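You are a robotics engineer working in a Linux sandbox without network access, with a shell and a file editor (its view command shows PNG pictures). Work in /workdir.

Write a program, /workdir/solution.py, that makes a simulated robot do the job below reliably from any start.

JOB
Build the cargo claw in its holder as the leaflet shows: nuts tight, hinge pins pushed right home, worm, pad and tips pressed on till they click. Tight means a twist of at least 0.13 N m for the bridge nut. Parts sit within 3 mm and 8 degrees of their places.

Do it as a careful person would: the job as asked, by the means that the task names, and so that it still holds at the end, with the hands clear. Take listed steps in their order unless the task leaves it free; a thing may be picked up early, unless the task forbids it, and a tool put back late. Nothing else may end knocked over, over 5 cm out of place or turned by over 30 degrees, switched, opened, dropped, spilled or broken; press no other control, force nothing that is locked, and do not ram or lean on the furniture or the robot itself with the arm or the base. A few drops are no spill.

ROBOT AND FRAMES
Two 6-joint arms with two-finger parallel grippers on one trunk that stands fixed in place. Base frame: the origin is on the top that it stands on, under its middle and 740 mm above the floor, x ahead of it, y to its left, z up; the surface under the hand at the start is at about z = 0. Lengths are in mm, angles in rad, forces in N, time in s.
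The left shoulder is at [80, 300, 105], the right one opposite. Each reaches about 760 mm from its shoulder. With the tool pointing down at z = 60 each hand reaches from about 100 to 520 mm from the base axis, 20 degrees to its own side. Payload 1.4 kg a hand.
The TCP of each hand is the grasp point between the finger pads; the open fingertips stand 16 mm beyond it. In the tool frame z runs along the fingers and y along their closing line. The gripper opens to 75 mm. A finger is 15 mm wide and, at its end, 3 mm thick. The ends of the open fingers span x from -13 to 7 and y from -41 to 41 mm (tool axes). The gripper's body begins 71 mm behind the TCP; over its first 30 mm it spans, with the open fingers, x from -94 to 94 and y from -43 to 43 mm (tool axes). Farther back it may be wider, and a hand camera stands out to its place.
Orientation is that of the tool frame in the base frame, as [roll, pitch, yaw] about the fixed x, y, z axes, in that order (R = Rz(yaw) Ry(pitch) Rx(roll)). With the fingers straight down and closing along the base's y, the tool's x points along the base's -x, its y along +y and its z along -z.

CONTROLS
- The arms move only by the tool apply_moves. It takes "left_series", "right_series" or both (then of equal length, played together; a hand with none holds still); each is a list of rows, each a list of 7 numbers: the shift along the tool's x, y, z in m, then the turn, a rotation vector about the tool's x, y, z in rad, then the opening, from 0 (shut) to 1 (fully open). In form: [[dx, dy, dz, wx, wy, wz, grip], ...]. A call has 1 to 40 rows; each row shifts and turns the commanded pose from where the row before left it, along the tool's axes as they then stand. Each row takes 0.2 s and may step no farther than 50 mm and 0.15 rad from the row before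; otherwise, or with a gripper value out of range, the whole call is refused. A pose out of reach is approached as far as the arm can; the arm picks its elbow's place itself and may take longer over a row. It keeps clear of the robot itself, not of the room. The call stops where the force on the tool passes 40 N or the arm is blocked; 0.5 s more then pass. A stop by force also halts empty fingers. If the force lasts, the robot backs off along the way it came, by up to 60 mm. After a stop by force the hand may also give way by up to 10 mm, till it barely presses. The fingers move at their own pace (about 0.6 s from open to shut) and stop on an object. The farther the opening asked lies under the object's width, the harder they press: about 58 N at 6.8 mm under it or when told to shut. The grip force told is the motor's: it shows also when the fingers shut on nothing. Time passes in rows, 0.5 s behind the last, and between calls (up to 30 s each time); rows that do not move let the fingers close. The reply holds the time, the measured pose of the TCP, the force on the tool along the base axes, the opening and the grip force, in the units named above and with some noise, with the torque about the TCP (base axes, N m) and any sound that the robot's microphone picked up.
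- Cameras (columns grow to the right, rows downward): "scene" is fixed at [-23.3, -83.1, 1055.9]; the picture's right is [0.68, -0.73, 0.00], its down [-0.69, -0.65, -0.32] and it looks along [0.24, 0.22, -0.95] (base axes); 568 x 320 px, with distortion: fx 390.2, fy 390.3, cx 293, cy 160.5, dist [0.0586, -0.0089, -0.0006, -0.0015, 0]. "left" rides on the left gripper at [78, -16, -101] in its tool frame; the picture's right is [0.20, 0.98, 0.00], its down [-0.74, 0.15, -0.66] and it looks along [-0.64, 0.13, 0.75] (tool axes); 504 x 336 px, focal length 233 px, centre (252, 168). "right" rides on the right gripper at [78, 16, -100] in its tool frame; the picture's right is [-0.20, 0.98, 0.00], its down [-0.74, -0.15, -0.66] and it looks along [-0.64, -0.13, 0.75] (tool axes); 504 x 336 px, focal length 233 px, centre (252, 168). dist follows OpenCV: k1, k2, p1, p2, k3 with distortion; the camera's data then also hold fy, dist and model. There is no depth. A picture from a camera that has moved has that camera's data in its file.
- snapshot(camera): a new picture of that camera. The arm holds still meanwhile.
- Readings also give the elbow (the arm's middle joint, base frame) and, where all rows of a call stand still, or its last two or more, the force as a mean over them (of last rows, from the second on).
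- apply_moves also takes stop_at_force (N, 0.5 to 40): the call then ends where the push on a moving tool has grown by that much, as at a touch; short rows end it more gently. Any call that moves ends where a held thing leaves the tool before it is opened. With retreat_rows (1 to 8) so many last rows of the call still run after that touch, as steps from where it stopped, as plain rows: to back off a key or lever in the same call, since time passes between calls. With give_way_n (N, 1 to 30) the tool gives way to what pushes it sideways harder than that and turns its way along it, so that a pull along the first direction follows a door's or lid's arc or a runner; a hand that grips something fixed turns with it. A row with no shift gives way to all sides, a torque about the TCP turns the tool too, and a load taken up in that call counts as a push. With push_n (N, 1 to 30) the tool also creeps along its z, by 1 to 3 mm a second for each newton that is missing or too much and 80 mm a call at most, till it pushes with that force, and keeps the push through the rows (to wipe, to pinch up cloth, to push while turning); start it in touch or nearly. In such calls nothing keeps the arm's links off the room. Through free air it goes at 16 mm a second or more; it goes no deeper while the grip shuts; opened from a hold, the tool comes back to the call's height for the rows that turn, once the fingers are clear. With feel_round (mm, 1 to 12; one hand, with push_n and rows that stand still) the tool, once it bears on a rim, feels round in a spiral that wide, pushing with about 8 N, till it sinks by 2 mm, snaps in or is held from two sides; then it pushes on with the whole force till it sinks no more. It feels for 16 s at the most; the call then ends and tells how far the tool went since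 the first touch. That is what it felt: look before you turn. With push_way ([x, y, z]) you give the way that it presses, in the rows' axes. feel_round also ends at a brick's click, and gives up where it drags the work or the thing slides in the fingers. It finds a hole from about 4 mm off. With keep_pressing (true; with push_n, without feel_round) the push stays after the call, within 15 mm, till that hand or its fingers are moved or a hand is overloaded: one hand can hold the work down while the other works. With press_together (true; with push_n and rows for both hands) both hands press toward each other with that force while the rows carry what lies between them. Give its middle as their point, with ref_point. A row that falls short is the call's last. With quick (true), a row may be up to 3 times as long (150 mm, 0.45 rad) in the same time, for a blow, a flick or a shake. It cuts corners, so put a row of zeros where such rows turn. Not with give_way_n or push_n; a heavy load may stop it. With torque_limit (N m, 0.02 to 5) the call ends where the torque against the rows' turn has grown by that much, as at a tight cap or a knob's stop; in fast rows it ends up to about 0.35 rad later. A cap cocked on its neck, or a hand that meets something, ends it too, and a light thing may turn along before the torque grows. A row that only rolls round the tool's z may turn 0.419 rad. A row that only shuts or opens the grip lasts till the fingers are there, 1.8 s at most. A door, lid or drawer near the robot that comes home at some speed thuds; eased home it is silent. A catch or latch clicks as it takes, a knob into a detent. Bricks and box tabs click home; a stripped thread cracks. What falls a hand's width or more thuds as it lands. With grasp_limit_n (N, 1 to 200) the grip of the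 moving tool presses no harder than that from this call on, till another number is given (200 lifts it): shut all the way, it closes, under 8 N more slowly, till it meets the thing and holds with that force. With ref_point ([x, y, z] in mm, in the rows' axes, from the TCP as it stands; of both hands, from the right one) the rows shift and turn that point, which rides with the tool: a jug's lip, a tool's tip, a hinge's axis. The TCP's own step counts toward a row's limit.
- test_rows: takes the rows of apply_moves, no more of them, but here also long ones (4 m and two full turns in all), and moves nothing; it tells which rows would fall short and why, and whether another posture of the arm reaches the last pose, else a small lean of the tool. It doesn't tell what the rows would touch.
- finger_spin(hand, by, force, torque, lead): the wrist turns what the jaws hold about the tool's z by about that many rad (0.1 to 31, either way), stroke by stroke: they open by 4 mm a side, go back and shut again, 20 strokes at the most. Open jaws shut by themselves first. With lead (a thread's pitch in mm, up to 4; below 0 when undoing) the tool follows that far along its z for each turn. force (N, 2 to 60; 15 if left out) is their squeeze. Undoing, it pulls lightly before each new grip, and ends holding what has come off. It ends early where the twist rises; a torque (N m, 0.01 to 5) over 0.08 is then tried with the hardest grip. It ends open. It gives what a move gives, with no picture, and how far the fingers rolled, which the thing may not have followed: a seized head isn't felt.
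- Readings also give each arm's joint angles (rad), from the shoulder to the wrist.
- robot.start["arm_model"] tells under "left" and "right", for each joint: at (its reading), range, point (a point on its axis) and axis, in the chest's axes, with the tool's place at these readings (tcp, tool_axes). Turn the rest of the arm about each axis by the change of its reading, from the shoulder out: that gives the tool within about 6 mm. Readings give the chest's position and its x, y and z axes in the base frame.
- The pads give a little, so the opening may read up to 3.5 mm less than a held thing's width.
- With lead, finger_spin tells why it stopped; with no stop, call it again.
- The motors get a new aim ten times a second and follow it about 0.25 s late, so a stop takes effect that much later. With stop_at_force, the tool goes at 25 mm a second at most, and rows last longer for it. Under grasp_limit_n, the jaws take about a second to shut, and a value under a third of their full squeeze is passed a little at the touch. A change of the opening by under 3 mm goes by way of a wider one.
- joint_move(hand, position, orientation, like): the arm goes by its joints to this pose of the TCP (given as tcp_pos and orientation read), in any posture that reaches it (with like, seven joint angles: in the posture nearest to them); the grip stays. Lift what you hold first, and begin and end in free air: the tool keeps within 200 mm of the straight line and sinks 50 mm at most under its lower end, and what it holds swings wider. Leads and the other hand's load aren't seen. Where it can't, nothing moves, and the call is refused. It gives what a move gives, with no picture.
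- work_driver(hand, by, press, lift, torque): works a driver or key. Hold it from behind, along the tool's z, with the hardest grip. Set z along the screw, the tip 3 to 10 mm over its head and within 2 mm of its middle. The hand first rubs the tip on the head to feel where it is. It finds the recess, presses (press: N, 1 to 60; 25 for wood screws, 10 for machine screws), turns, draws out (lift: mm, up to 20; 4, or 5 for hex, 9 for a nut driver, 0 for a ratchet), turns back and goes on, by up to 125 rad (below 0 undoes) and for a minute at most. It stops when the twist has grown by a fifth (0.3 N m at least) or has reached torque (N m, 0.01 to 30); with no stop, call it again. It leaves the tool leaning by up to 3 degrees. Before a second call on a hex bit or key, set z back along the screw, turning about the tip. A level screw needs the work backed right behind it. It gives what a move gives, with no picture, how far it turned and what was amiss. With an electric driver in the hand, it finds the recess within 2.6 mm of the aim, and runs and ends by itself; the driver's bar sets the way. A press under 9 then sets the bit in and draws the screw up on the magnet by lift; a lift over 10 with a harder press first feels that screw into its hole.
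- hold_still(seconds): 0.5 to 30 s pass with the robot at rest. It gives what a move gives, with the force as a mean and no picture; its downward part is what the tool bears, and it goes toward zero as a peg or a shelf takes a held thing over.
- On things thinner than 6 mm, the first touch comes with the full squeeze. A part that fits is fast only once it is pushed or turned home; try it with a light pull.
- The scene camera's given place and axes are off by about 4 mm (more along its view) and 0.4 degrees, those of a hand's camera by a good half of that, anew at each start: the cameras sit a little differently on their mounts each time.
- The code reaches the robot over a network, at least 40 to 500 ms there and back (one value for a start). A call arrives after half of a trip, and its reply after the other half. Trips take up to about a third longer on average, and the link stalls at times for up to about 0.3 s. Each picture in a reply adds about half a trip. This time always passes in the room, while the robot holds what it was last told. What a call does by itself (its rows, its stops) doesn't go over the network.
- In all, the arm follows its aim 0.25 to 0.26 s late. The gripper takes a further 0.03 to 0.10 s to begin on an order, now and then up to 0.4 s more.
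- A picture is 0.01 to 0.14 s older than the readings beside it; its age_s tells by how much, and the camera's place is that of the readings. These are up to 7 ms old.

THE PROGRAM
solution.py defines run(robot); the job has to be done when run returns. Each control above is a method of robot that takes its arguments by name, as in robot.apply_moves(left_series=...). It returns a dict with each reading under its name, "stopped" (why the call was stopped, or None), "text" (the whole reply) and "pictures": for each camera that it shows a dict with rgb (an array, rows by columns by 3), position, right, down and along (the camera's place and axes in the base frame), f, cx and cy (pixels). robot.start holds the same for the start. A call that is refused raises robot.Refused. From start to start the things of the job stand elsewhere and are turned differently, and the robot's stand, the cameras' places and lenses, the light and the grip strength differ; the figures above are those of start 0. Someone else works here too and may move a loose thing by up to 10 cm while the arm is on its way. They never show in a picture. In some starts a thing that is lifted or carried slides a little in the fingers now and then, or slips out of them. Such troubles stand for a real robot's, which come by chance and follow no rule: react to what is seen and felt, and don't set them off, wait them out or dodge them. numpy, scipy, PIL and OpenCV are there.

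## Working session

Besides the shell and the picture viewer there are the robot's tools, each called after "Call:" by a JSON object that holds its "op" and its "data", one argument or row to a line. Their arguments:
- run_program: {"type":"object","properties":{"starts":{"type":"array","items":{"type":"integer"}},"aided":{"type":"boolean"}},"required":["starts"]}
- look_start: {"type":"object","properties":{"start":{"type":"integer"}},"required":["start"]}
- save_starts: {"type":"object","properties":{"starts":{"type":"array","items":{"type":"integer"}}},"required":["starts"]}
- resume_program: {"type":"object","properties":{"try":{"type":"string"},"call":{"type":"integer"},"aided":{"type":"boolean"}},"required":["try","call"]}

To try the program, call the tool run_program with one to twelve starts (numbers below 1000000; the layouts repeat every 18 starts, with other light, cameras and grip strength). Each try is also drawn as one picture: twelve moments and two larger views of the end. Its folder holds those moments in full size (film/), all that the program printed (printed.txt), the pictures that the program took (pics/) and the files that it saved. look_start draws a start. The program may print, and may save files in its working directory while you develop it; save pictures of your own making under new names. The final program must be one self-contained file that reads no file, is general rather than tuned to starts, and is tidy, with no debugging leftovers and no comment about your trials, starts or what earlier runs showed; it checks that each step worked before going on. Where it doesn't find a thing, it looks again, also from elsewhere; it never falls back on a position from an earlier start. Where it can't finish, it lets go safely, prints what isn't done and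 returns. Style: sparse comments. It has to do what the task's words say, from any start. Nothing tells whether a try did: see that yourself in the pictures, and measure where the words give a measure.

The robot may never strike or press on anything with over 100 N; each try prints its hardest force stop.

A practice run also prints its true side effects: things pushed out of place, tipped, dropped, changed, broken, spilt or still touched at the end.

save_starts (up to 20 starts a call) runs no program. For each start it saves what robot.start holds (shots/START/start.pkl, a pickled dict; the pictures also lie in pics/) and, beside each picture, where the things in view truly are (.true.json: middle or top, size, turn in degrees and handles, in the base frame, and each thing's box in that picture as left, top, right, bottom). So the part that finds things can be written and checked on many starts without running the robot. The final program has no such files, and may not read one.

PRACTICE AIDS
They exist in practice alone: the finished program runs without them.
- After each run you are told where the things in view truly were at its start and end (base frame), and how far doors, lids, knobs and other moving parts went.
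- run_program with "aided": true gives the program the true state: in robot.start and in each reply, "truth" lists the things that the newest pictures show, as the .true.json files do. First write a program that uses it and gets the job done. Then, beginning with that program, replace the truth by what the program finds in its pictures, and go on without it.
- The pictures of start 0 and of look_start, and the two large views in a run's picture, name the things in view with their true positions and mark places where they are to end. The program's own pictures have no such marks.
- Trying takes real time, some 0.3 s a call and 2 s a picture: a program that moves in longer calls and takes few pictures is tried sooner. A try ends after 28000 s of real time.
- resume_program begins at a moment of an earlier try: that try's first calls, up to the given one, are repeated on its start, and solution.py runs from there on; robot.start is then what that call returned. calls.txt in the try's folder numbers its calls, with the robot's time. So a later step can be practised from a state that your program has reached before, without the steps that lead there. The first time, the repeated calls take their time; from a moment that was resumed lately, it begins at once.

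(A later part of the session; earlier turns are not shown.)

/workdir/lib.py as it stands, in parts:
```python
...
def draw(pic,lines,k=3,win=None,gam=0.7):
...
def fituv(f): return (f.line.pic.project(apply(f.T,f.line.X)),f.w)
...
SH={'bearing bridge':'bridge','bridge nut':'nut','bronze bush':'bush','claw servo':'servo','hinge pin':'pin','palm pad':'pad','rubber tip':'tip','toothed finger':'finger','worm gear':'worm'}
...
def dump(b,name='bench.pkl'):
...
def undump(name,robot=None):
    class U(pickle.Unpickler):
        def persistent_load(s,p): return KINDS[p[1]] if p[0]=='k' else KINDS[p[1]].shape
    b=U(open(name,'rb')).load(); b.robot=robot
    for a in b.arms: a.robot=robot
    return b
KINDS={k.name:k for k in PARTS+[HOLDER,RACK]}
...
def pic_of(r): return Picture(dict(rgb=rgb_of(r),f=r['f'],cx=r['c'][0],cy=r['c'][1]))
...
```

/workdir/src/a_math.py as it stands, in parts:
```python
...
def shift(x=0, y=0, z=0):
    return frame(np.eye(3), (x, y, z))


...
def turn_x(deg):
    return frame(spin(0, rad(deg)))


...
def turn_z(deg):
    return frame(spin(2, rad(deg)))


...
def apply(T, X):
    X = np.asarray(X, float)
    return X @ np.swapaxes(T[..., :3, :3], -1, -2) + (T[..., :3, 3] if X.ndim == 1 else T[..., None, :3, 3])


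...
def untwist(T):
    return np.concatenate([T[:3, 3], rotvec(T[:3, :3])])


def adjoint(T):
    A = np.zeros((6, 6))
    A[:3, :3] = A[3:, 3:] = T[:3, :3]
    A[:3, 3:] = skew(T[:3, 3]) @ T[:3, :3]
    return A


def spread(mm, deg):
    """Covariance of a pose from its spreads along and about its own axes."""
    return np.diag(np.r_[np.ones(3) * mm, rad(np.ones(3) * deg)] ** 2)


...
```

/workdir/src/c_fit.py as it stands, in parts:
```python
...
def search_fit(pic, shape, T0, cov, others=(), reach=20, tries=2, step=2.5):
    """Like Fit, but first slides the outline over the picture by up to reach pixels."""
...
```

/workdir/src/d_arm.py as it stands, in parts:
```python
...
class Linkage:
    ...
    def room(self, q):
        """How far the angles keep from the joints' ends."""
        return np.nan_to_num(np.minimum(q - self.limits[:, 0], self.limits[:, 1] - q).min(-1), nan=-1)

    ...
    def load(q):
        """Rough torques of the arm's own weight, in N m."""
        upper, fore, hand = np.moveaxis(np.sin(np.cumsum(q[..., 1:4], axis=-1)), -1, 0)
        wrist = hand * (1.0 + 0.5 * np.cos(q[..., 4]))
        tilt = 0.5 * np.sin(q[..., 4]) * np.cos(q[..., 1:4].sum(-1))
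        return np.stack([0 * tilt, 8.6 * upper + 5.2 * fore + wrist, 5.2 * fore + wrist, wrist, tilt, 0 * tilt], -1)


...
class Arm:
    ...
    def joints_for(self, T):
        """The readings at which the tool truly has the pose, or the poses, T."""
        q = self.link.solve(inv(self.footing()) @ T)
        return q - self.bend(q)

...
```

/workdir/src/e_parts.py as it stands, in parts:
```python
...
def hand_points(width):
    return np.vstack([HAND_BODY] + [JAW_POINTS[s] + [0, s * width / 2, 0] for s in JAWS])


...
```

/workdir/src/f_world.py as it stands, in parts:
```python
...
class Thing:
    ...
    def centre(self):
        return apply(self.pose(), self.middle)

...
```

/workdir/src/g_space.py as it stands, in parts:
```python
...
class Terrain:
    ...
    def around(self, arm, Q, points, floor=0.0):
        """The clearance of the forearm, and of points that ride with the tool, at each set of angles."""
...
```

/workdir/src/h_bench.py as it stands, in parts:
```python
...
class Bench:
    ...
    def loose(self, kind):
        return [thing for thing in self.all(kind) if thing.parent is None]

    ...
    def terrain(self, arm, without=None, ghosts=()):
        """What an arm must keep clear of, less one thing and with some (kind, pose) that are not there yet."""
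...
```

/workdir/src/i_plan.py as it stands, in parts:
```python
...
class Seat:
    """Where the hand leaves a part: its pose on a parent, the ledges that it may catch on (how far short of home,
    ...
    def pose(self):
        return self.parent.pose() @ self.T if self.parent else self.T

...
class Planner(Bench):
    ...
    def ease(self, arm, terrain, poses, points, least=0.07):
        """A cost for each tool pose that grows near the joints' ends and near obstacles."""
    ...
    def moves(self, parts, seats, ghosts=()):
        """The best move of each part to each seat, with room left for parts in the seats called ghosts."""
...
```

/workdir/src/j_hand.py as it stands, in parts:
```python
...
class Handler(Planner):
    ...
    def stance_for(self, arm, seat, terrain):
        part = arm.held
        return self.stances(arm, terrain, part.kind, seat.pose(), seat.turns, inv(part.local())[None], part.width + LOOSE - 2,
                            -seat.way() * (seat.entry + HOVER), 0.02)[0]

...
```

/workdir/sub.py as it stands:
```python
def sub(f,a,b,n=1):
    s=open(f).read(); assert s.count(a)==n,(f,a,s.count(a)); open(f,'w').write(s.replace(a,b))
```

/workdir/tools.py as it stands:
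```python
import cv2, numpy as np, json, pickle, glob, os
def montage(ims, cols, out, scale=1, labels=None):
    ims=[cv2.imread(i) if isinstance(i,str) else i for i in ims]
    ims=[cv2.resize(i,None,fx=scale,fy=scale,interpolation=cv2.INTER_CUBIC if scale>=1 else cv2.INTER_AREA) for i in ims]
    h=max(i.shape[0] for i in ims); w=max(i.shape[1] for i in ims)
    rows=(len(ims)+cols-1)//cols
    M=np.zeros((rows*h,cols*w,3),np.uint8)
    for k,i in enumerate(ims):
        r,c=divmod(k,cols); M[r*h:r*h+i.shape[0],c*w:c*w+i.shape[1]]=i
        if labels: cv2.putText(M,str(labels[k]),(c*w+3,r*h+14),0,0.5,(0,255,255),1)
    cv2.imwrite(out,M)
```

```bash
cd /workdir; ./lg 019_start7 "^MOVE 869" 30 "nudge|advance"; ./lg 019_start11 "^MOVE 763" 30 "nudge|advance";  ./lg 019_start0 "^MOVE 564" 50 "nudge|advance|align"
```

```text
MOVE 869 pin right 5.2 148 174 6 -> 165 -75 6 lean 30 -14 0 3.8 0 0 18.8 
 #125 pin:0.7/1.1 
 #126 pin:0.7/1.9 
 closing -1.1 -0.9 -0.5 0.0 0.2 -0.6 true 144 170 6 yaw -109.0 z 0.0 12.0 
 closed 11.1 53.8 -0.4 -1.2 -0.4 
 #127 pin:0.7/1.6 13.1 -0.0 -4.5 
SETBACK 890 the pin cannot be seated as it is held
 carry 1.3 1.2 0.5 1.1 1.3 -0.0 1.3 10 20.0 0 0 32.4 
 #128 pin:0.7/1.7 holder:0.6/0.7 13.4 -0.0 -4.9 
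 down -0.0 1.2 -2.1 -1.1 -1 4.6 
 #129 pin:0.6/2.4 holder:0.6/0.8 
 released 912 pin True 1.0 -1.1 -2 2.2 5.6 -1.7 true 121 99 6 yaw 89.0 z 0.0 12.0 
 spot 133.4 102.8 7.7 True
 glimpse #131 1 140.8 103.1 7.7 
 glimpse #132 2 138.9 104.2 4.8 
 glimpse #133 3 138.0 103.5 7.3 
 fallen 0.8 0.6 124.3 104.1 6.3 -0.0 0.0 1 -1 0.0 -0.0 sunk 0.0
 fallen 0.7 0.6 124.3 103.9 6.6 -0.0 -1 0.0 -1 0.0 0.0 sunk 0.0
 fallen 0.8 0.6 124.3 104.0 6.6 -0.0 0.0 1 -1 0.0 -0.0 sunk 0.0
 fallen 0.8 0.6 124.3 104.0 6.5 -0.0 0.0 1 -1 0.0 -0.0 sunk 0.0
 fallen 0.8 0.6 124.3 104.0 6.5 -0.0 0.0 1 -1 0.0 -0.0 sunk 0.0
 fallen 0.8 0.6 124.3 104.1 6.4 -0.0 0.0 1 -1 0.0 -0.0 sunk 0.0
 fallen 0.8 0.6 124.3 104.0 6.6 -0.0 0.0 1 -1 0.0 -0.0 sunk 0.0
 fallen 0.8 0.6 124.3 104.0 6.4 -0.0 0.0 1 -1 0.0 -0.0 sunk 0.0
 fallen 0.7 0.6 124.3 104.7 5.1 -0.1 0.0 0.9 -0.9 0.1 -0.1 sunk 0.0
 fallen 0.8 0.6 124.3 104.0 6.4 -0.0 0.0 1 -1 0.0 -0.0 sunk 0.0
 fallen 0.8 0.6 124.3 104.1 6.3 -0.0 0.0 1 -1 0.0 -0.0 sunk 0.0
 fallen 0.7 0.6 124.3 104.3 5.9 -0.0 0.0 1 -0.9 0.0 -0.0 sunk 0.0
 fallen 0.7 0.6 124.3 104.0 6.4 -0.0 -1 0.0 -1 0.0 -0.0 sunk 0.0
 fallen 0.8 0.6 124.3 104.1 6.4 -0.0 0.0 1 -1 0.0 -0.0 sunk 0.0
MOVE 763 pin right 5.1 111 144 6 -> 367 -42 64 lean 15 -21 0 3.8 0 0 18.0 
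 #117 pin:0.7/0.7 
 #118 pin:0.7/0.9 
 closing -0.9 -0.2 -0.3 -0.4 0.2 -0.1 true 111 140 6 yaw -110.0 z 0.0 12.0 
 closed 10.7 56.0 0.2 0.2 0.5 
 #119 pin:0.7/2.8 20.6 -0.6 -3.5 
SETBACK 783 the pin cannot be seated as it is held
 carry 1.4 1.2 0.6 1.0 1.4 -0.0 1.7 10 20.0 0 0 26.5 
 #120 pin:0.7/2.0 holder:0.0/0.0! 20.6 -0.6 -3.6 
 down -1.6 0.6 -3.3 -0.8 -1.1 3 
 #121 pin:0.7/1.0 holder:0.0/0.0! 
 released 804 pin True 0.6 -1.4 -0.6 1.9 0.8 -1.0 true 145 142 6 yaw 59.0 z 0.0 12.0 
 spot 156.1 139.3 5.7 True
 glimpse #123 1 155.8 139.3 5.8 
 glimpse #124 2 155.4 139.9 7.5 
 glimpse #125 3 155.5 139.8 7.0 
 fallen 0.8 0.7 146.2 146.2 5.8 -0.0 -0.0 1 -0.8 0.5 -0.0 sunk 0.0
 fallen 0.8 0.7 146.1 146.1 6.0 0.0 0.0 1 -0.8 0.5 -0.0 sunk 0.0
 fallen 0.8 0.7 146.1 146.1 6.0 0 0.0 1 -0.8 0.5 -0.0 sunk 0.0
 fallen 0.8 0.7 146.1 146.1 6.0 0.0 0.0 1 -0.8 0.5 -0.0 sunk 0.0
 fallen 0.8 0.7 146.1 146.1 5.9 0 0.0 1 -0.8 0.5 -0.0 sunk 0.0
 fallen 0.8 0.7 146.1 146.1 6.0 0 0.0 1 -0.8 0.5 -0.0 sunk 0.0
 fallen 0.8 0.7 146.1 146.1 6.0 -0.0 -0.0 1 -0.8 0.5 -0.0 sunk 0.0
 fallen 0.8 0.8 145.9 145.9 6.4 -0.0 -0.0 1 -0.8 0.5 0.0 sunk 0.0
 fallen 0.8 0.7 146.1 146.2 5.9 -0.0 -0.0 1 -0.8 0.5 -0.0 sunk 0.0
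 fallen 0.8 0.7 146.1 146.1 6.0 0 0.0 1 -0.8 0.5 -0.0 sunk 0.0
 fallen 0.8 0.8 145.9 146 6.4 0.5 0.8 0.0 -0.8 0.5 0.0 sunk 0.0
 fallen 0.8 0.7 146.1 146.1 5.9 -0.0 -0.0 1 -0.8 0.5 -0.0 sunk 0.0
 fallen 0.8 0.7 146.1 146.1 6.0 -0.0 -0.0 1 -0.8 0.5 -0.0 sunk 0.0
 fallen 0.8 0.6 146.6 146.3 5.4 -0.6 -0.7 0.0 -0.7 0.6 -0.1 sunk 0.0
MOVE 564 pin left 2.7 124 104 6 -> 368 154 64 lean 10 -14 0 3.8 0 0 17.7 
 #85 pin:0.7/0.6 
 #86 pin:0.7/0.8 
 closing 0.1 -0.3 0.2 -0.4 -0.0 -0.2 true 124 105 6 yaw -60.0 z 0.0 12.0 
 closed 11.0 58.0 -0.2 -0.4 -0.1 
 #87 pin:0.7/1.3 14.6 0.1 1.1 
 carry 3.5 -0.5 0.5 1.0 1.3 0.1 0.2 68.2 5.8 0 0 18.5 
 crept 0.5 -0.1 0.6 0.0 5.5 -0.3 
 #88 pin:0.7/1.7 holder:0.7/2.8 14.8 0.0 1.1 
 #89 pin:0.7/1.4 holder:0.7/2.7 14.8 0.0 1.0 
 pressed True -0.2 -0.3 19.8 1.2 -0.3 -0.4 False
 pressed True -0.6 0.4 11.9 1.7 -1.2 -0.1 False
 pressed True -0.1 0.3 4.8 1.4 -0.8 -0.6 False
 pressed False 0.0 0.5 1.5 1.8 -0.6 -0.6 False
 pressed True 1.1 0.2 -0.4 3.3 -3.3 0.6 False
 pressed False 0.8 0.4 0.1 4.3 -3.4 1.3 False
 rock 5
 pressed True -0.2 1.0 -1.6 1.8 -1.8 -2 False
 rock 5
 pressed False -0.4 1.0 -0.2 3.1 -3.5 -1.2 False
 pressed False 1.2 0.6 1.5 7.4 -8.2 0.8 False
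 rock 10
 pressed True 1.1 1.4 -0.4 3.2 -5.5 -2.8 False
 rock 10
 pressed False 0.4 1.7 -0.3 4.8 -4.5 -2.4 False
 #90 pin:0.8/0.4! holder:0.6/4.0 14.8 0.0 1.0 
 hidden 0.2 0.9
 bearing -0.4 0.5 -0.1 0.2 1.0 0.6 808.1 545.9 -0.1 true 367 157 64 yaw 45.0 z 58.0 70.0 
 learnt -0.4 0.2 0.0 
 check 0.8 0.8 0.9
 #91 pin:0.8/1.5 holder:0.7/1.3 
 released 636 pin True -0.0 0.0 0.0 1.2 0.0 0 true 367 156 62 yaw 45.0 z 55.0 70.0 
CHECKPOINT 367 635.7 cpu 78
 costs 5.9 8.0 6.4 8.0 4.8 5.2 40.0 40.0 40.0 
 relay 11.6 15.8 10.4 11 inf 
 relay 9.3 10.1 9.6 inf inf 9.8 
SETBACK 636 the pin cannot be reached
 spot 143.9 359.2 3.9 True
 glimpse #93 1 143.8 358.1 7.2 
 glimpse #94 2 143.8 358.0 6.7 
 fallen 0.8 0.8 154.6 362.8 5.6 0.0 -0.1 0.9 0.8 0.4 0.0 sunk 0.0
 fallen 0.8 0.8 154.4 363.0 6.0 -0.0 0 1 0.8 0.4 0.0 sunk 0.0
 fallen 0.8 0.8 154.6 362.8 5.5 0.0 -0.1 0.9 0.9 0.4 0 sunk 0.0
 fallen 0.8 0.8 154.6 362.8 5.5 0.0 -0.1 0.9 0.8 0.4 0.0 sunk 0.0
 fallen 0.8 0.8 154.5 362.9 5.7 0.4 -0.8 -0.1 0.8 0.4 0.0 sunk 0.0
 fallen 0.8 0.8 154.4 362.9 5.8 -0.0 0.0 1 0.8 0.4 0.0 sunk 0.0
 fallen 0.8 0.8 154.4 363.0 6.0 -0.0 0.0 1 0.9 0.4 0 sunk 0.0
 fallen 0.8 0.8 154.6 362.8 5.5 0.0 -0.0 0.9 0.9 0.4 0 sunk 0.0
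 fallen 0.8 0.8 154.5 362.8 5.6 0.0 -0.1 0.9 0.8 0.4 0.0 sunk 0.0
 fallen 0.8 0.9 154.4 363.1 6.1 -0.4 0.8 -0.0 0.8 0.4 0.0 sunk 0.0
```

```bash
cd /workdir; cat v.py; cat an9.py; for d in runs/018_* runs/019_start{0,7,11,15}; do echo -n "$d: "; grep -oE "holder:[0-9.]+/[0-9.]+!" $d/log.txt | grep -v "0.00/0.0" | tr '\n' ' ' | sed 's/holder://g' | cut -c1-400; echo; done
```

```text
"v.py run idx,idx,.. [zoom]: pictures with fitted outlines about the held part"
from lib import *
d=glob.glob('runs/'+sys.argv[1])[0]; R=pickle.load(open(d+'/rec.pkl','rb')); r0=float(sys.argv[3]) if len(sys.argv)>3 else 70; ims=[]
for i in sys.argv[2].split(','):
    plain=i.endswith('p'); i=int(i.rstrip('p')); r=R[i]; pic=pic_of(r); F=r.get('fits',[])
    F0=[f for f in F if f[0]!='holder']
    c=pic.project(apply(F0[0][1],KINDS[F0[0][0]].middle)) if F0 and r0<160 else pic.centre
    im=draw(pic,[] if plain else [(f[3],f[4]) for f in F],190/r0,(c[0]-r0,c[1]-r0,2*r0,2*r0))[:378,:378].copy() if r0<160 else draw(pic,[] if plain else [(f[3],f[4]) for f in F],1.5)
    cv2.putText(im,str(i),(5,20),0,0.7,(0,0,255),2); ims.append(im)
n=min(len(ims),4 if r0<160 else 2)
while len(ims)%n: ims.append(0*ims[0])
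cv2.imwrite('v/a.png',np.vstack([np.hstack(ims[k:k+n]) for k in range(0,len(ims),n)]))
from lib import *
num=lambda s:[float(x) for x in re.findall(r'-?\d+\.\d*',s)]
for d in sorted(glob.glob('runs/'+sys.argv[1])):
    L=open(d+'/log.txt').read()
    for blk in L.split('\nMOVE')[1:]:
        h=blk.split('\n')[0]
        if h.split()[1]!=sys.argv[2] or 'aligned' not in blk: continue
        tr=blk.split('  aligned')[1:]; o=[]
        for t in tr:
            a=num(t.split('\n')[0])[:3]; P=[num(l)[:3] for l in t.split('\n') if l.startswith('  pressed')]; b=[num(l)[:3] for l in t.split('\n') if l.startswith('  bearing')]
            o.append((a,P,b))
        fm=lambda v:'%.1f,%.1f,%.0f'%tuple(v)
        a,P,b=o[-1]; rel=re.findall(r'released.*true (\[.*?\]) yaw (\S+) z (\[.*?\])',blk)
        print(d[-2:],h.split()[0],h.split()[2][0],re.findall(r'lean (\d+)',h)[0],'n%d'%len(o),'al',fm(a),'>',' '.join(fm(p) for p in P[:2]),'..',fm(P[-1]),'| seen',fm(b[0]) if b else '',rel[0][2] if rel else '')
runs/018_start0: 0.63/5.7! 0.68/6.4! 0.68/5.4! 0.68/5.7! 0.69/5.8! 0.67/5.4! 0.76/0.4! 0.67/4.6! 0.65/5.6! 0.43/4.8! 0.44/4.5! 

runs/018_start1: 0.65/5.0! 0.63/7.9! 0.63/7.0! 0.64/7.0! 0.64/6.0! 0.63/5.4! 0.64/4.8! 0.64/5.3! 0.65/5.5! 0.66/5.7! 0.65/5.9! 0.66/5.5! 0.62/6.2! 0.61/4.9! 0.60/6.7! 0.63/5.5! 0.54/5.9! 0.59/4.7! 0.60/4.9! 0.55/6.1! 0.61/5.1! 0.59/7.1! 0.61/7.0! 0.64/10.0! 0.65/10.1! 0.63/9.8! 0.66/8.4! 0.61/8.8! 0.64/8.3! 0.65/7.2! 0.62/9.9! 0.65/8.9! 

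runs/018_start11: 0.45/2.2! 0.40/4.0! 0.69/5.7! 0.72/6.0! 0.70/5.0! 0.68/6.3! 0.66/4.9! 0.59/6.4! 0.66/5.7! 0.58/5.6! 0.60/6.9! 0.59/6.7! 0.59/6.9! 0.60/7.0! 0.58/6.6! 0.60/6.5! 0.60/6.9! 0.59/6.5! 0.59/6.8! 0.60/6.6! 0.59/6.4! 0.59/6.3! 0.58/5.5! 0.59/6.4! 0.59/6.8! 0.58/7.5! 0.59/6.8! 0.59/6.7! 0.58/7.2! 0.59/5.9! 0.60/6.9! 0.59/6.2! 0.57/6.8! 0.59/6.1! 0.58/7.0! 0.59/6.6! 0.58/6.3! 0.58/6.5! 0.60/6.9! 0.59/7.2! 

runs/018_start13: 0.37/2.2! 0.74/6.4! 0.74/6.4! 0.74/6.7! 0.76/6.4! 0.64/5.6! 0.64/5.5! 0.61/4.6! 0.61/4.7! 0.63/6.0! 0.65/5.0! 0.62/4.8! 0.65/6.2! 0.60/5.9! 0.65/5.1! 0.69/4.9! 0.68/4.7! 0.65/5.0! 0.68/4.7! 

runs/018_start14: 0.73/6.0! 0.73/6.4! 0.72/6.6! 0.49/1.5! 0.61/5.7! 0.56/4.6! 0.62/4.9! 0.61/5.5! 0.63/5.6! 0.62/5.7! 0.61/5.8! 0.60/5.1! 0.62/6.1! 0.60/5.9! 0.62/6.8! 0.60/6.5! 0.60/6.7! 0.58/6.9! 0.60/7.8! 0.56/7.2! 0.66/7.2! 0.63/7.3! 0.65/7.1! 0.61/6.8! 0.61/8.0! 0.65/7.1! 0.63/7.8! 0.65/7.2! 0.68/6.8! 0.67/7.3! 0.69/7.3! 0.67/7.1! 0.72/6.2! 

runs/018_start15: 0.69/5.3! 0.69/5.4! 0.70/5.0! 0.85/0.4! 

runs/018_start16: 0.71/4.7! 0.69/4.8! 0.71/4.6! 0.83/0.4! 0.83/1.0! 0.69/5.2! 0.73/7.0! 0.70/5.0! 0.72/5.0! 0.59/4.8! 0.62/5.6! 0.66/6.1! 

runs/018_start2: 0.66/4.8! 0.67/4.9! 0.78/0.4! 0.54/5.1! 0.63/5.8! 0.57/5.7! 0.57/6.1! 0.57/6.8! 0.54/8.1! 0.59/8.0! 0.59/6.3! 0.55/7.0! 0.58/9.3! 0.68/7.6! 

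runs/018_start3: 0.73/4.9! 0.74/4.6! 0.71/5.3! 0.68/4.8! 0.67/5.3! 0.66/4.8! 0.69/5.0! 0.66/4.9! 0.55/4.5! 0.68/5.2! 0.63/5.0! 0.66/5.7! 0.63/7.9! 0.68/6.2! 0.73/5.7! 0.66/7.6! 0.71/5.7! 0.66/7.9! 0.70/7.2! 0.67/9.0! 0.69/5.2! 0.68/5.9! 0.71/4.7! 0.70/5.9! 0.73/5.9! 0.72/4.9! 0.72/5.8! 0.65/9.0! 0.72/7.3! 0.66/8.8! 0.71/7.8! 0.71/7.4! 0.66/8.7! 0.71/7.6! 0.70/7.0! 0.66/9.0! 0.72/7.0! 0.86/1.0! 0.87/0.7! 

runs/018_start5: 0.71/5.5! 0.74/6.2! 0.73/5.0! 0.70/5.5! 0.68/4.9! 0.62/5.2! 0.62/5.0! 0.57/5.5! 0.56/5.3! 0.56/6.9! 0.59/8.1! 0.57/5.0! 0.61/7.0! 0.60/9.3! 0.63/8.4! 0.69/7.9! 0.69/6.4! 0.57/5.8! 0.64/6.6! 0.63/4.6! 0.60/6.1! 0.71/7.2! 

runs/018_start7: 0.75/4.9! 0.75/5.4! 0.86/0.2! 0.82/0.9! 0.67/5.0! 0.66/5.9! 0.69/4.5! 0.73/8.2! 0.72/8.9! 0.75/5.0! 0.70/9.2! 0.72/5.7! 0.70/10.2! 0.73/6.6! 0.57/6.0! 0.64/7.3! 0.62/4.6! 0.61/6.1! 0.61/5.7! 0.59/6.2! 0.64/5.3! 0.65/9.3! 0.68/7.2! 0.62/5.6! 0.63/6.9! 0.63/7.2! 0.62/6.6! 0.62/7.2! 0.63/7.0! 0.63/7.5! 0.62/6.8! 0.63/6.8! 0.64/7.3! 0.62/7.2! 0.63/7.6! 0.63/6.8! 0.63/7.5! 0.64/6.8! 0.62/6.3! 0.63/6.9!

runs/018_start9: 0.70/5.0! 0.70/5.1! 0.65/8.5! 0.71/5.8! 0.70/5.4! 0.71/5.8! 0.71/5.4! 0.65/7.0! 0.63/5.6! 0.65/4.9! 

runs/019_start0: 
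runs/019_start7: 0.85/1.5! 0.80/0.2! 0.66/7.5! 0.68/5.8! 

runs/019_start11: 0.81/2.2! 0.62/6.7! 0.63/6.3! 0.64/6.6! 0.67/5.5! 0.65/5.5! 0.59/4.9! 0.62/5.2! 

runs/019_start15: 0.63/5.5! 0.63/5.2! 0.61/6.1! 0.58/7.0! 0.61/6.7! 0.54/5.3! 0.54/6.0! 0.54/6.2! 0.53/7.0! 0.52/6.8! 0.51/7.6! 0.53/6.6! 0.52/7.3! 0.54/6.7! 0.49/7.3! 0.53/6.9! 0.49/7.6! 0.53/7.3! 0.50/5.8! 0.53/7.0! 
```

```bash
cd /workdir; python v.py 019_start15 106,108
```

```text
(no output)
```

View /workdir/v/a.png

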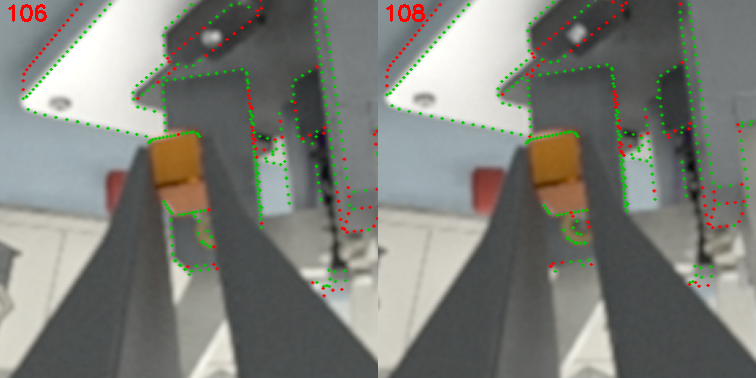

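```bash
cd /workdir; cat > an10.py <<'E'
"believed vs loosely refitted holder, against the true place of the held part"
from lib import *
out=[]
for d in sorted(glob.glob('runs/'+sys.argv[1])):
    R=pickle.load(open(d+'/rec.pkl','rb'))
    H=[t for r in R for t in r['truth'] or [] if 'holder' in t['name']]
    hc=np.median([t['centre'] for t in H],0); hy=np.median([t['yaw'] for t in H])
    W=shift(hc[0]+0.4,hc[1],0)@turn_z(0.7)
    for i,r in enumerate(R):
        if r['tag']!='sight' or 'fits' not in r: continue
        F=r['fits']; hf=[f for f in F if f[0]=='holder']
        if not hf or F[0][0] not in sys.argv[2].split(','): continue
        kind=KINDS[F[0][0]]; items=r['items']; Th=[T for k,T in items if k=='holder'][0]
        Tp=min((T for k,T in items if k==kind.name),key=lambda T:norm(T[:3,3]-F[0][1][:3,3]))
        c=apply(W@inv(Th)@Tp,kind.middle)
        tr=[t for t in r['truth'] if SH.get(t['name'])==kind.name and norm(t['centre']-c)<10]
        if not tr or c[2]<30: continue
        pic=pic_of(r); L=inv(r['lens']); w=r['w'][r['h']=='right']
        others=[(PALM,L)]+[(JAWS[s],L@shift(0,s*w/2)) for s in JAWS]+[(KINDS[k].shape,T) for k,T in items if k!='holder' and norm(T[:3,3])<400]
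        A=adjoint(inv(Th)@Tp); row=[tr[0]['centre']-c]; sc=[]
        for mm,deg in ((0.05,0.02),(3,1.2)):
            f=Fit(pic,HOLDER.shape,Th,A@spread(mm,deg)@A.T,others,rounds=(3,1.5) if mm<1 else (6,4,2.5,1.5),step=3)
            sc.append(f.score)
        row.append(tr[0]['centre']-apply(W@inv(f.T)@Tp,kind.middle))
        out.append((d[5:],i,kind.name,hf[0][2],*sc,*row,r['q'][r['h']=='right'],r['h']))
pickle.dump(out,open('an10_%s.pkl'%sys.argv[3],'wb'))
E
(OMP_NUM_THREADS=1 python an10.py '018_start1*' pin,tip,finger a &  OMP_NUM_THREADS=1 python an10.py '01[89]_start[0-9]' pin,tip,finger b; wait);  OMP_NUM_THREADS=1 python an10.py '019_start1[15]' pin,tip,finger c
cat > an10b.py <<'E'
from lib import *
O=[o for k in 'abc' for o in pickle.load(open('an10_%s.pkl'%k,'rb'))]
for kind in ('pin','finger','tip'):
    for good in (True,False):
        S=[o for o in O if o[2]==kind and o[3]==good]
        if not S: continue
        a,b=np.array([o[6] for o in S]),np.array([o[7] for o in S])
        print(kind,good,len(S),'score %.2f %.2f'%(np.mean([o[4] for o in S]),np.mean([o[5] for o in S])),'belief',a.mean(0),a.std(0),'loose',b.mean(0),b.std(0))
E
python an10b.py
```

```text
numpy/_core/fromnumeric.py:3860: RuntimeWarning: Mean of empty slice.
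  return _methods._mean(a, axis=axis, dtype=dtype,
numpy/_core/_methods.py:144: RuntimeWarning: invalid value encountered in scalar divide
  ret = ret.dtype.type(ret / rcount)
Traceback (most recent call last):
  File "/workdir/an10.py", line 8, in <module>
    W=shift(hc[0]+0.4,hc[1],0)@turn_z(0.7)
            ~~^^^
IndexError: invalid index to scalar variable.
numpy/_core/fromnumeric.py:3860: RuntimeWarning: Mean of empty slice.
  return _methods._mean(a, axis=axis, dtype=dtype,
numpy/_core/_methods.py:144: RuntimeWarning: invalid value encountered in scalar divide
  ret = ret.dtype.type(ret / rcount)
Traceback (most recent call last):
  File "/workdir/an10.py", line 8, in <module>
    W=shift(hc[0]+0.4,hc[1],0)@turn_z(0.7)
            ~~^^^
IndexError: invalid index to scalar variable.
numpy/_core/fromnumeric.py:3860: RuntimeWarning: Mean of empty slice.
  return _methods._mean(a, axis=axis, dtype=dtype,
numpy/_core/_methods.py:144: RuntimeWarning: invalid value encountered in scalar divide
  ret = ret.dtype.type(ret / rcount)
Traceback (most recent call last):
  File "/workdir/an10.py", line 8, in <module>
    W=shift(hc[0]+0.4,hc[1],0)@turn_z(0.7)
            ~~^^^
IndexError: invalid index to scalar variable.
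Traceback (most recent call last):
  File "/workdir/an10b.py", line 2, in <module>
    O=[o for k in 'abc' for o in pickle.load(open('an10_%s.pkl'%k,'rb'))]
                                             ~~~~^^^^^^^^^^^^^^^^^^^^^^
FileNotFoundError: [Errno 2] No such file or directory: 'an10_a.pkl'
```

```bash
cd /workdir; python -c "
from lib import *
R=pickle.load(open('runs/019_start15/rec.pkl','rb'))
print({t['name'] for r in R for t in r['truth'] or []})
print([t for t in R[106]['truth'] if t['name'] not in SH])"
```

```text
{'rubber tip', 'bearing bridge', 'palm pad', 'worm gear', 'bridge nut', 'bronze bush', 'hinge pin', 'toothed finger', 'claw servo'}
[]
```

```bash
cd /workdir; python - <<'E'
from sub import sub
sub('an10.py',"""    H=[t for r in R for t in r['truth'] or [] if 'holder' in t['name']]
    hc=np.median([t['centre'] for t in H],0); hy=np.median([t['yaw'] for t in H])
    W=shift(hc[0]+0.4,hc[1],0)@turn_z(0.7)""","""    H=[t for r in R for t in r['truth'] or [] if 'worm' in t['name'] and 66<t['centre'][2]<70]
    if not H: continue
    hc=np.median([t['centre'] for t in H],0)
    W=shift(25.4+50*round((hc[0]-25.4)/50),33+50*round((hc[1]-33)/50),0)@turn_z(0.7)""")
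E
(OMP_NUM_THREADS=1 python an10.py '018_start1*' pin,tip,finger a &  OMP_NUM_THREADS=1 python an10.py '01[89]_start[0-9]' pin,tip,finger b; wait);  OMP_NUM_THREADS=1 python an10.py '019_start1[15]' pin,tip,finger c;python an10b.py
```

```text
pin True 167 score 0.66 0.67 belief [-0.15  0.12  0.1 ] [0.83 0.81 1.4 ] loose [-0.11  0.14  0.12] [0.97 0.87 1.42]
pin False 213 score 0.42 0.64 belief [-0.69 -0.1  -0.83] [1.54 1.63 1.61] loose [-0.06  0.01 -0.38] [1.37 1.14 1.07]
finger True 244 score 0.70 0.70 belief [ 0.06  0.55 -0.25] [1.18 1.62 0.84] loose [-0.04  0.65 -0.18] [1.54 1.86 1.33]
finger False 26 score 0.18 0.19 belief [ 0.33 -0.49  0.57] [1.24 1.76 1.  ] loose [ 0.14 -0.39  0.55] [1.31 1.73 0.91]
tip True 80 score 0.68 0.69 belief [ 0.26  0.41 -0.27] [1.38 0.92 0.52] loose [0.46 0.27 0.19] [1.44 0.83 0.64]
tip False 2 score 0.31 0.62 belief [ 1.78 -0.25  3.26] [0.36 0.4  0.53] loose [ 0.97  1.84 -0.89] [0.07 0.   0.63]
```

```bash
cd /workdir; cat > an10c.py <<'E'
from lib import *
O=[o for k in 'abc' for o in pickle.load(open('an10_%s.pkl'%k,'rb')) if o[2]==sys.argv[1]]
G=[]
for o in O:
    if G and G[-1][-1][0]==o[0] and o[1]-G[-1][-1][1]<3: G[-1].append(o)
    else: G.append([o])
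f=lambda v:'%4.1f %4.1f %4.1f'%tuple(v)
for g in G:
    o=g[min(1,len(g)-1)]; q=o[8]
    print(o[0].replace('start',''),o[1],o[9][0],'n%d'%len(g),'ok' if o[3] else '--','%.2f %.2f'%o[4:6],'|',f(o[6]),'|',f(o[7]),'| last',f(g[-1][6]),'|',f(g[-1][7]),'pitch %.0f'%(np.degrees(q[1:4].sum())-180),'q5 %.1f'%q[5])
a=np.array([g[min(1,len(g)-1)][6] for g in G]); b=np.array([g[min(1,len(g)-1)][7] for g in G]); print(a.mean(0),a.std(0),b.mean(0),b.std(0))
E
python an10c.py pin
```

```text
018_11 209 r n3 -- 0.38 0.67 |  1.9 -0.6 -0.5 |  0.0 -1.3  0.8 | last -0.3 -0.1  1.0 | -0.4 -0.1  1.2 pitch 10 q5 1.1
018_11 221 r n3 ok 0.67 0.68 | -0.1  0.5 -0.1 |  0.1  0.2 -0.1 | last  1.0 -2.8  1.0 |  0.1 -1.7  0.5 pitch -2 q5 -1.2
018_11 228 r n41 -- 0.52 0.61 | -2.2 -1.7 -0.2 | -0.4 -1.2  0.0 | last -0.7  0.9 -2.7 |  2.2  1.6 -1.4 pitch -33 q5 -0.2
018_13 170 l n7 ok 0.69 0.69 | -0.8 -0.9  1.4 | -0.9 -0.8  1.6 | last -0.6  1.4  1.6 | -0.8  1.8  1.7 pitch -8 q5 0.1
018_13 186 r n3 ok 0.66 0.66 | -2.5 -1.6  0.7 | -2.5 -1.7  0.7 | last -2.4 -2.7 -2.0 | -1.7 -1.2 -0.1 pitch -30 q5 -0.0
018_13 193 l n3 -- 0.55 0.62 | -1.5  2.8 -0.5 | -1.7  2.1  0.3 | last -2.7  2.6 -0.8 | -2.3  1.3  0.1 pitch -28 q5 -0.2
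018_13 200 l n5 ok 0.65 0.67 | -0.1 -0.5 -0.3 | -0.6 -0.7  0.0 | last -2.8 -4.1  0.1 | -1.6 -1.2  0.8 pitch -7 q5 -1.3
018_14 164 l n4 ok 0.57 0.68 | -1.7  0.4  0.6 | -1.3 -0.1  0.4 | last -0.6  0.8  0.8 | -0.7  1.0  0.9 pitch -20 q5 -0.0
018_14 172 r n13 ok 0.75 0.75 |  0.5 -0.8  0.2 |  0.4 -1.0  0.0 | last  1.8 -3.8  0.7 |  0.6 -0.9  0.0 pitch -4 q5 -1.3
018_14 189 r n3 ok 0.59 0.61 | -1.1 -0.8 -0.4 | -0.5 -0.9 -0.5 | last -1.8 -1.3 -0.9 | -1.2 -0.8 -0.5 pitch -33 q5 -0.2
018_14 197 l n27 -- 0.33 0.66 |  2.0  2.3  1.2 |  0.5  0.6  1.9 | last -2.5  0.2 -0.7 | -1.3 -0.5 -0.5 pitch -9 q5 -1.5
018_15 152 r n3 ok 0.48 0.58 |  0.3 -1.3 -1.0 |  0.4 -1.6 -1.2 | last -0.7  1.1  0.4 | -0.8  1.1  0.5 pitch 3 q5 1.3
018_16 134 r n5 ok 0.69 0.69 | -0.6 -0.1 -0.3 | -0.6  0.0 -0.2 | last -2.1  2.5  0.4 | -0.2  1.8  0.5 pitch 3 q5 1.3
018_16 148 l n3 ok 0.64 0.64 | -2.8  3.2  0.5 | -3.0  3.2  0.5 | last -3.2  3.2  0.8 | -3.1  3.0  0.8 pitch -28 q5 -0.3
018_16 155 r n43 ok 0.60 0.61 | -1.9 -0.8 -0.8 | -1.6 -0.8 -0.7 | last  0.4  1.1 -1.6 |  0.5  1.2 -1.5 pitch -27 q5 -0.3
018_16 202 l n3 ok 0.62 0.63 |  0.7  0.1 -0.5 |  0.2  0.0 -0.3 | last -2.6 -2.8  0.1 | -1.7 -1.5  1.4 pitch -8 q5 -1.5
018_0 152 l n5 ok 0.76 0.77 | -0.6 -1.4  0.4 | -0.5 -1.6  0.5 | last -1.7  1.8 -1.5 | -0.1  0.5  0.5 pitch -3 q5 0.3
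018_2 131 r n3 ok 0.68 0.72 |  0.3  0.3  0.3 | -0.3 -0.1 -0.1 | last  0.0  0.7  0.6 | -0.1  0.8  0.6 pitch 9 q5 1.0
018_2 138 r n5 ok 0.69 0.70 | -0.7  1.2 -1.5 | -0.7  1.0 -1.5 | last -0.8 -4.1 -0.0 |  0.2 -1.4  0.4 pitch -2 q5 -1.5
018_2 147 r n4 -- 0.45 0.57 | -2.1 -1.8 -0.9 | -0.8 -0.5 -0.2 | last  4.7  1.0  4.4 | -0.3 -0.6 -0.8 pitch -27 q5 -0.6
018_2 155 r n3 -- 0.33 0.57 |  1.8 -0.7 -0.1 | -0.2 -0.2 -0.1 | last -4.6  0.3 -3.3 | -1.7 -0.6  0.0 pitch -9 q5 -0.1
018_3 156 r n3 ok 0.72 0.72 |  0.4 -0.9 -0.5 |  0.1 -0.6 -0.1 | last -2.3  0.7  1.0 |  0.0  0.9 -0.1 pitch 2 q5 1.4
018_3 168 r n7 ok 0.77 0.76 | -0.5  0.5 -1.0 |  0.3  0.8 -0.1 | last  5.1 -0.4  0.5 |  1.0 -0.6 -0.6 pitch -9 q5 -1.1
018_3 179 r n3 -- 0.58 0.66 | -1.8 -0.9 -1.4 | -0.4 -0.6 -0.8 | last -1.3 -1.3 -1.4 | -1.0 -0.5 -0.6 pitch -31 q5 0.1
018_3 186 l n28 ok 0.70 0.72 |  0.7 -0.5 -0.8 |  0.5 -0.4 -0.9 | last -2.9 -3.2 -0.8 | -1.2 -0.6  0.3 pitch -5 q5 -1.5
018_5 140 r n42 -- 0.60 0.68 |  0.5 -1.5  1.0 |  0.5 -2.0  1.3 | last  0.0 -0.2  2.0 |  0.1  0.1  2.2 pitch 2 q5 1.2
018_5 192 l n4 ok 0.68 0.68 | -0.1 -0.6 -1.0 | -0.1 -0.6 -1.0 | last  0.6 -0.3 -0.8 | -0.0  0.8 -0.8 pitch -12 q5 0.0
018_5 200 r n9 -- 0.58 0.62 | -1.5 -0.8  0.2 | -0.5 -0.9 -0.0 | last -2.1 -0.8 -0.4 | -0.9 -0.9 -0.2 pitch -31 q5 -0.1
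018_5 213 r n3 -- 0.56 0.71 | -0.2  0.8 -2.6 |  0.4 -0.6 -1.3 | last  5.4  1.1  0.4 |  0.9 -0.7 -0.7 pitch -6 q5 -1.1
018_5 220 l n3 -- 0.55 0.63 | -0.2  0.5 -1.0 | -0.7  0.1 -0.8 | last -4.7 -0.4 -0.6 | -1.8 -1.0  0.6 pitch -9 q5 -1.4
018_7 141 r n3 ok 0.77 0.78 |  0.5 -0.9 -0.4 |  0.1 -0.4  0.1 | last -2.4  1.4 -0.6 | -0.0  0.8 -0.4 pitch 3 q5 1.3
018_7 153 r n9 ok 0.74 0.76 | -1.0 -0.2 -0.4 | -1.2 -0.1 -0.3 | last -1.8 -5.2 -0.5 | -2.5 -1.2  1.4 pitch -13 q5 0.1
018_7 166 r n9 -- 0.51 0.64 | -0.4 -0.3 -0.6 | -0.2 -2.4  0.9 | last  2.9 -1.5  0.8 |  0.5 -2.1  1.6 pitch -10 q5 -1.3
018_7 179 r n22 -- 0.56 0.63 | -1.9 -0.6 -0.4 | -0.4 -0.6 -0.1 | last  0.7 -0.6 -1.8 |  0.4  0.1 -1.1 pitch -31 q5 -0.2
018_9 117 l n3 ok 0.66 0.66 |  2.7  0.8 -0.0 |  3.1  0.5  0.0 | last -1.8 -0.7  0.6 | -0.1  0.5  0.3 pitch -10 q5 1.5
018_9 124 l n4 -- 0.48 0.71 | -1.2 -0.1 -0.9 |  0.3  0.7 -0.5 | last  0.5  3.1 -2.9 |  0.1  0.7 -1.2 pitch -13 q5 0.0
018_9 137 l n3 ok 0.67 0.67 | -1.6 -0.7 -0.1 | -1.7 -0.7 -0.1 | last -0.2 -0.6  0.3 | -0.2 -0.4  0.2 pitch -5 q5 -1.8
018_9 144 l n3 ok 0.65 0.65 | -0.3  0.9 -0.8 | -0.2  0.6 -0.9 | last -1.4  1.0 -0.7 | -0.0  0.3 -0.4 pitch -24 q5 -0.3
019_0 89 l n3 ok 0.77 0.77 | -0.8 -0.4  0.3 | -0.8 -0.3  0.3 | last -0.3 -0.1  0.0 | -0.4  0.3  0.1 pitch -14 q5 0.3
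019_7 128 r n1 ok 0.66 0.66 |  2.1  2.8 -0.8 | -5.5  2.1 -2.7 | last  2.1  2.8 -0.8 | -5.5  2.1 -2.7 pitch -3 q5 1.3
019_11 114 r n3 ok 0.71 0.72 |  0.2  0.2 -0.2 |  0.2  0.1 -0.2 | last  1.2 -1.7  0.1 |  0.9 -1.0  0.5 pitch -5 q5 -1.2
019_11 130 r n3 -- 0.54 0.67 |  0.7 -1.0 -0.3 |  0.2  0.5  0.3 | last  0.2  2.1  0.9 | -0.5  1.1  0.0 pitch 9 q5 1.1
019_11 137 r n2 -- 0.48 0.62 | -2.6 -1.7 -1.6 | -1.3 -0.5 -0.8 | last -2.6 -1.7 -1.6 | -1.3 -0.5 -0.8 pitch -25 q5 -0.2
019_15 87 r n3 ok 0.60 0.61 | -0.6 -0.9 -0.4 | -0.5 -1.0 -0.5 | last -0.3  2.3  0.7 | -0.6  0.5 -0.0 pitch 1 q5 1.3
019_15 99 r n3 -- 0.48 0.62 | -0.8  0.9 -1.8 | -0.6 -0.8 -0.1 | last  1.6 -0.4 -2.5 |  0.6 -1.2 -1.4 pitch -8 q5 -1.3
019_15 106 r n15 -- 0.39 0.54 | -0.3  0.2 -2.1 |  1.8  1.2 -1.4 | last  0.0  0.9 -4.7 |  2.9  2.7 -2.2 pitch -35 q5 -0.2
[-0.42 -0.14 -0.43] [1.28 1.18 0.8 ] [-0.45 -0.25 -0.17] [1.23 1.06 0.81]
```

```bash
cd /workdir; cat > t17.py <<'E'
from lib import *
R=pickle.load(open('runs/%s/rec.pkl'%sys.argv[1],'rb')); ims=[]
for i in map(int,sys.argv[2].split(',')):
    r=R[i]; F=r['fits']; kind=KINDS[F[0][0]]; items=r['items']; Th=[T for k,T in items if k=='holder'][0]
    Tp=min((T for k,T in items if k==kind.name),key=lambda T:norm(T[:3,3]-F[0][1][:3,3]))
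    pic=pic_of(r); L=inv(r['lens']); w=r['w'][r['h']=='right']
    others=[(PALM,L)]+[(JAWS[s],L@shift(0,s*w/2)) for s in JAWS]+[(KINDS[k].shape,T) for k,T in items if k!='holder' and norm(T[:3,3])<400]
    A=adjoint(inv(Th)@Tp)
    for rounds in ((3,1.5),(6,4,2.5,1.5),(10,6,4,2.5,1.5)):
        f=Fit(pic,HOLDER.shape,Th,A@spread(3,1.5)@A.T,others,rounds=rounds,step=3); print(i,'%.2f'%f.score,untwist(inv(Tp)@f.T@inv(Th)@Tp)*[1,1,1,57,57,57])
    f=search_fit(pic,HOLDER.shape,Th,A@spread(3,1.5)@A.T,others,15,step=3); print(i,'search %.2f'%f.score,untwist(inv(Tp)@f.T@inv(Th)@Tp)*[1,1,1,57,57,57])
    ims.append(draw(pic,[fituv(f)],2.2))
cv2.imwrite('v/a.png',np.vstack(ims))
E
python t17.py 019_start15 106
```

```text
106 0.54 [ 2.24 -0.87  0.68  0.17 -0.06  1.19]
106 0.54 [ 2.22 -0.88  0.71  0.17 -0.06  1.17]
106 0.54 [ 2.22 -0.88  0.7   0.16 -0.06  1.17]
106 search 0.54 [ 2.22 -0.87  0.71  0.17 -0.06  1.17]
```

View /workdir/v/a.png

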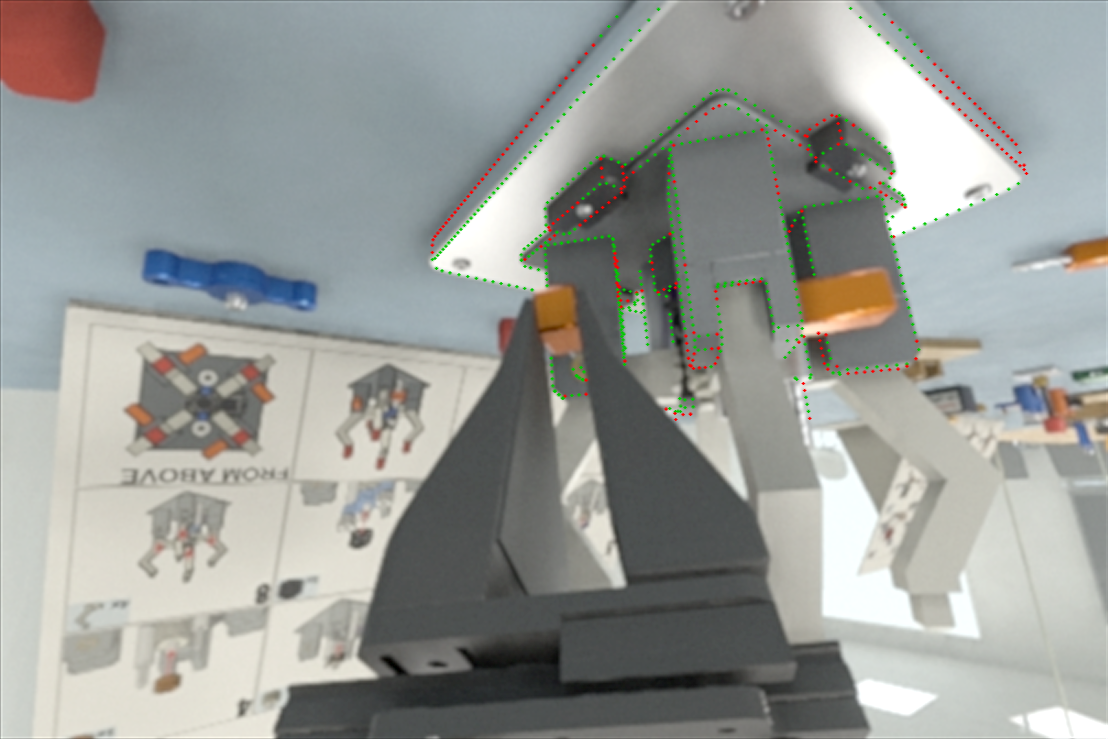

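```bash
cd /workdir; grep CHECKPOINT runs/019_start11/log.txt | tail -3; grep CHECKPOINT runs/019_start7/log.txt | tail -2; cat > t18.py <<'E'
from lib import *
b=undump('runs/019_start11/'+sys.argv[1]); R=pickle.load(open('runs/019_start11/rec.pkl','rb')); r=R[119]
arm=b.arms[1]; part=min(b.loose(PIN),key=lambda p:norm(p.centre()[:2]-[111,144]))
rolls = np.array([turn @ turn_x(deg) for turn in PIN.turns for deg in (0, -4, 4, -6.5, 6.5)])
S=[Seat(PIN, b.holder, clevis @ shift(HINGE[0], -12.9, HINGE[2]) @ turn_z(90), [(23.2, 1.4, 1.2), (16.3, 3, 3)],(5, 10), jams=-7, slack=4.5, way=(1, 0, 0), nose=(23.2, 0, 0), turns=rolls, play=spread(0.4, [3, 2, 2])) for clevis in CLEVISES]
seat=min(S,key=lambda s:norm(s.pose()[:2,3]-[367,-42])); m=b.moves([part],[seat])[part,seat]; print(m.cost,m.arm.name,inv(m.hold))
local=r['lens']@r['fits'][0][1]; print(local, untwist(m.hold@local)*[1,1,1,57,57,57])
part.put(arm,local,0); part.width=11.8; arm.held=part; T=b.terrain(arm)
print(b.stance_for(arm,seat,T))
for L in (inv(m.hold),local):
    poses=seat.pose()@seat.turns@inv(L); Q=arm.joints_for(poses); ok=arm.link.room(Q)>0
    print(Q[ok],T.around(arm,Q[ok],hand_points(13.8)[::2]),b.ease(arm,T,poses[ok],hand_points(13.8)[::2],0.02))
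E
python t18.py $(grep CHECKPOINT runs/019_start11/log.txt | awk '$3<764{n=$2} END{print "bench"n".pkl"}')
```

```text
CHECKPOINT 405 603.3 cpu 79
CHECKPOINT 498 763.0 cpu 121
CHECKPOINT 570 883.6 cpu 149
CHECKPOINT 353 562.2 cpu 74
CHECKPOINT 383 601.2 cpu 77
5.06205840851379 right [[ 0.97 -0.   -0.26 21.77]
 [-0.   -1.   -0.   -0.  ]
 [-0.26  0.   -0.97  8.24]
 [ 0.    0.    0.    1.  ]]
[[ 0.96 -0.01 -0.27 21.05]
 [-0.01 -1.    0.   -0.76]
 [-0.27 -0.   -0.96  6.57]
 [ 0.    0.    0.    1.  ]] [-0.26  0.76  1.79  0.24 -0.53  0.47]
Stance(cost=np.float64(4.089194359438364), turn=array([[ 1.  ,  0.  ,  0.  ,  0.  ],
       [ 0.  ,  1.  , -0.07,  0.  ],
       [ 0.  ,  0.07,  1.  ,  0.  ],
       [ 0.  ,  0.  ,  0.  ,  1.  ]]), out=array([ 0.  ,  0.  , 20.38]))
[[0.64 0.52 1.09 1.51 0.26 1.46]
 [0.63 0.44 1.21 1.4  0.25 1.45]
 [0.64 0.6  0.97 1.62 0.27 1.46]
 [0.63 0.4  1.28 1.33 0.24 1.45]
 [0.64 0.65 0.89 1.69 0.27 1.46]] [2.37 1.   2.75 0.   2.65] [1.96 3.85 2.08  inf 2.81]
[[0.64 0.51 1.1  1.5  0.27 1.47]
 [0.64 0.44 1.22 1.39 0.26 1.47]
 [0.65 0.59 0.98 1.61 0.28 1.47]
 [0.63 0.4  1.28 1.32 0.25 1.47]
 [0.65 0.64 0.9  1.68 0.28 1.48]] [1.39 1.   1.32 0.   0.  ] [2.98 3.84 3.41  inf  inf]
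```

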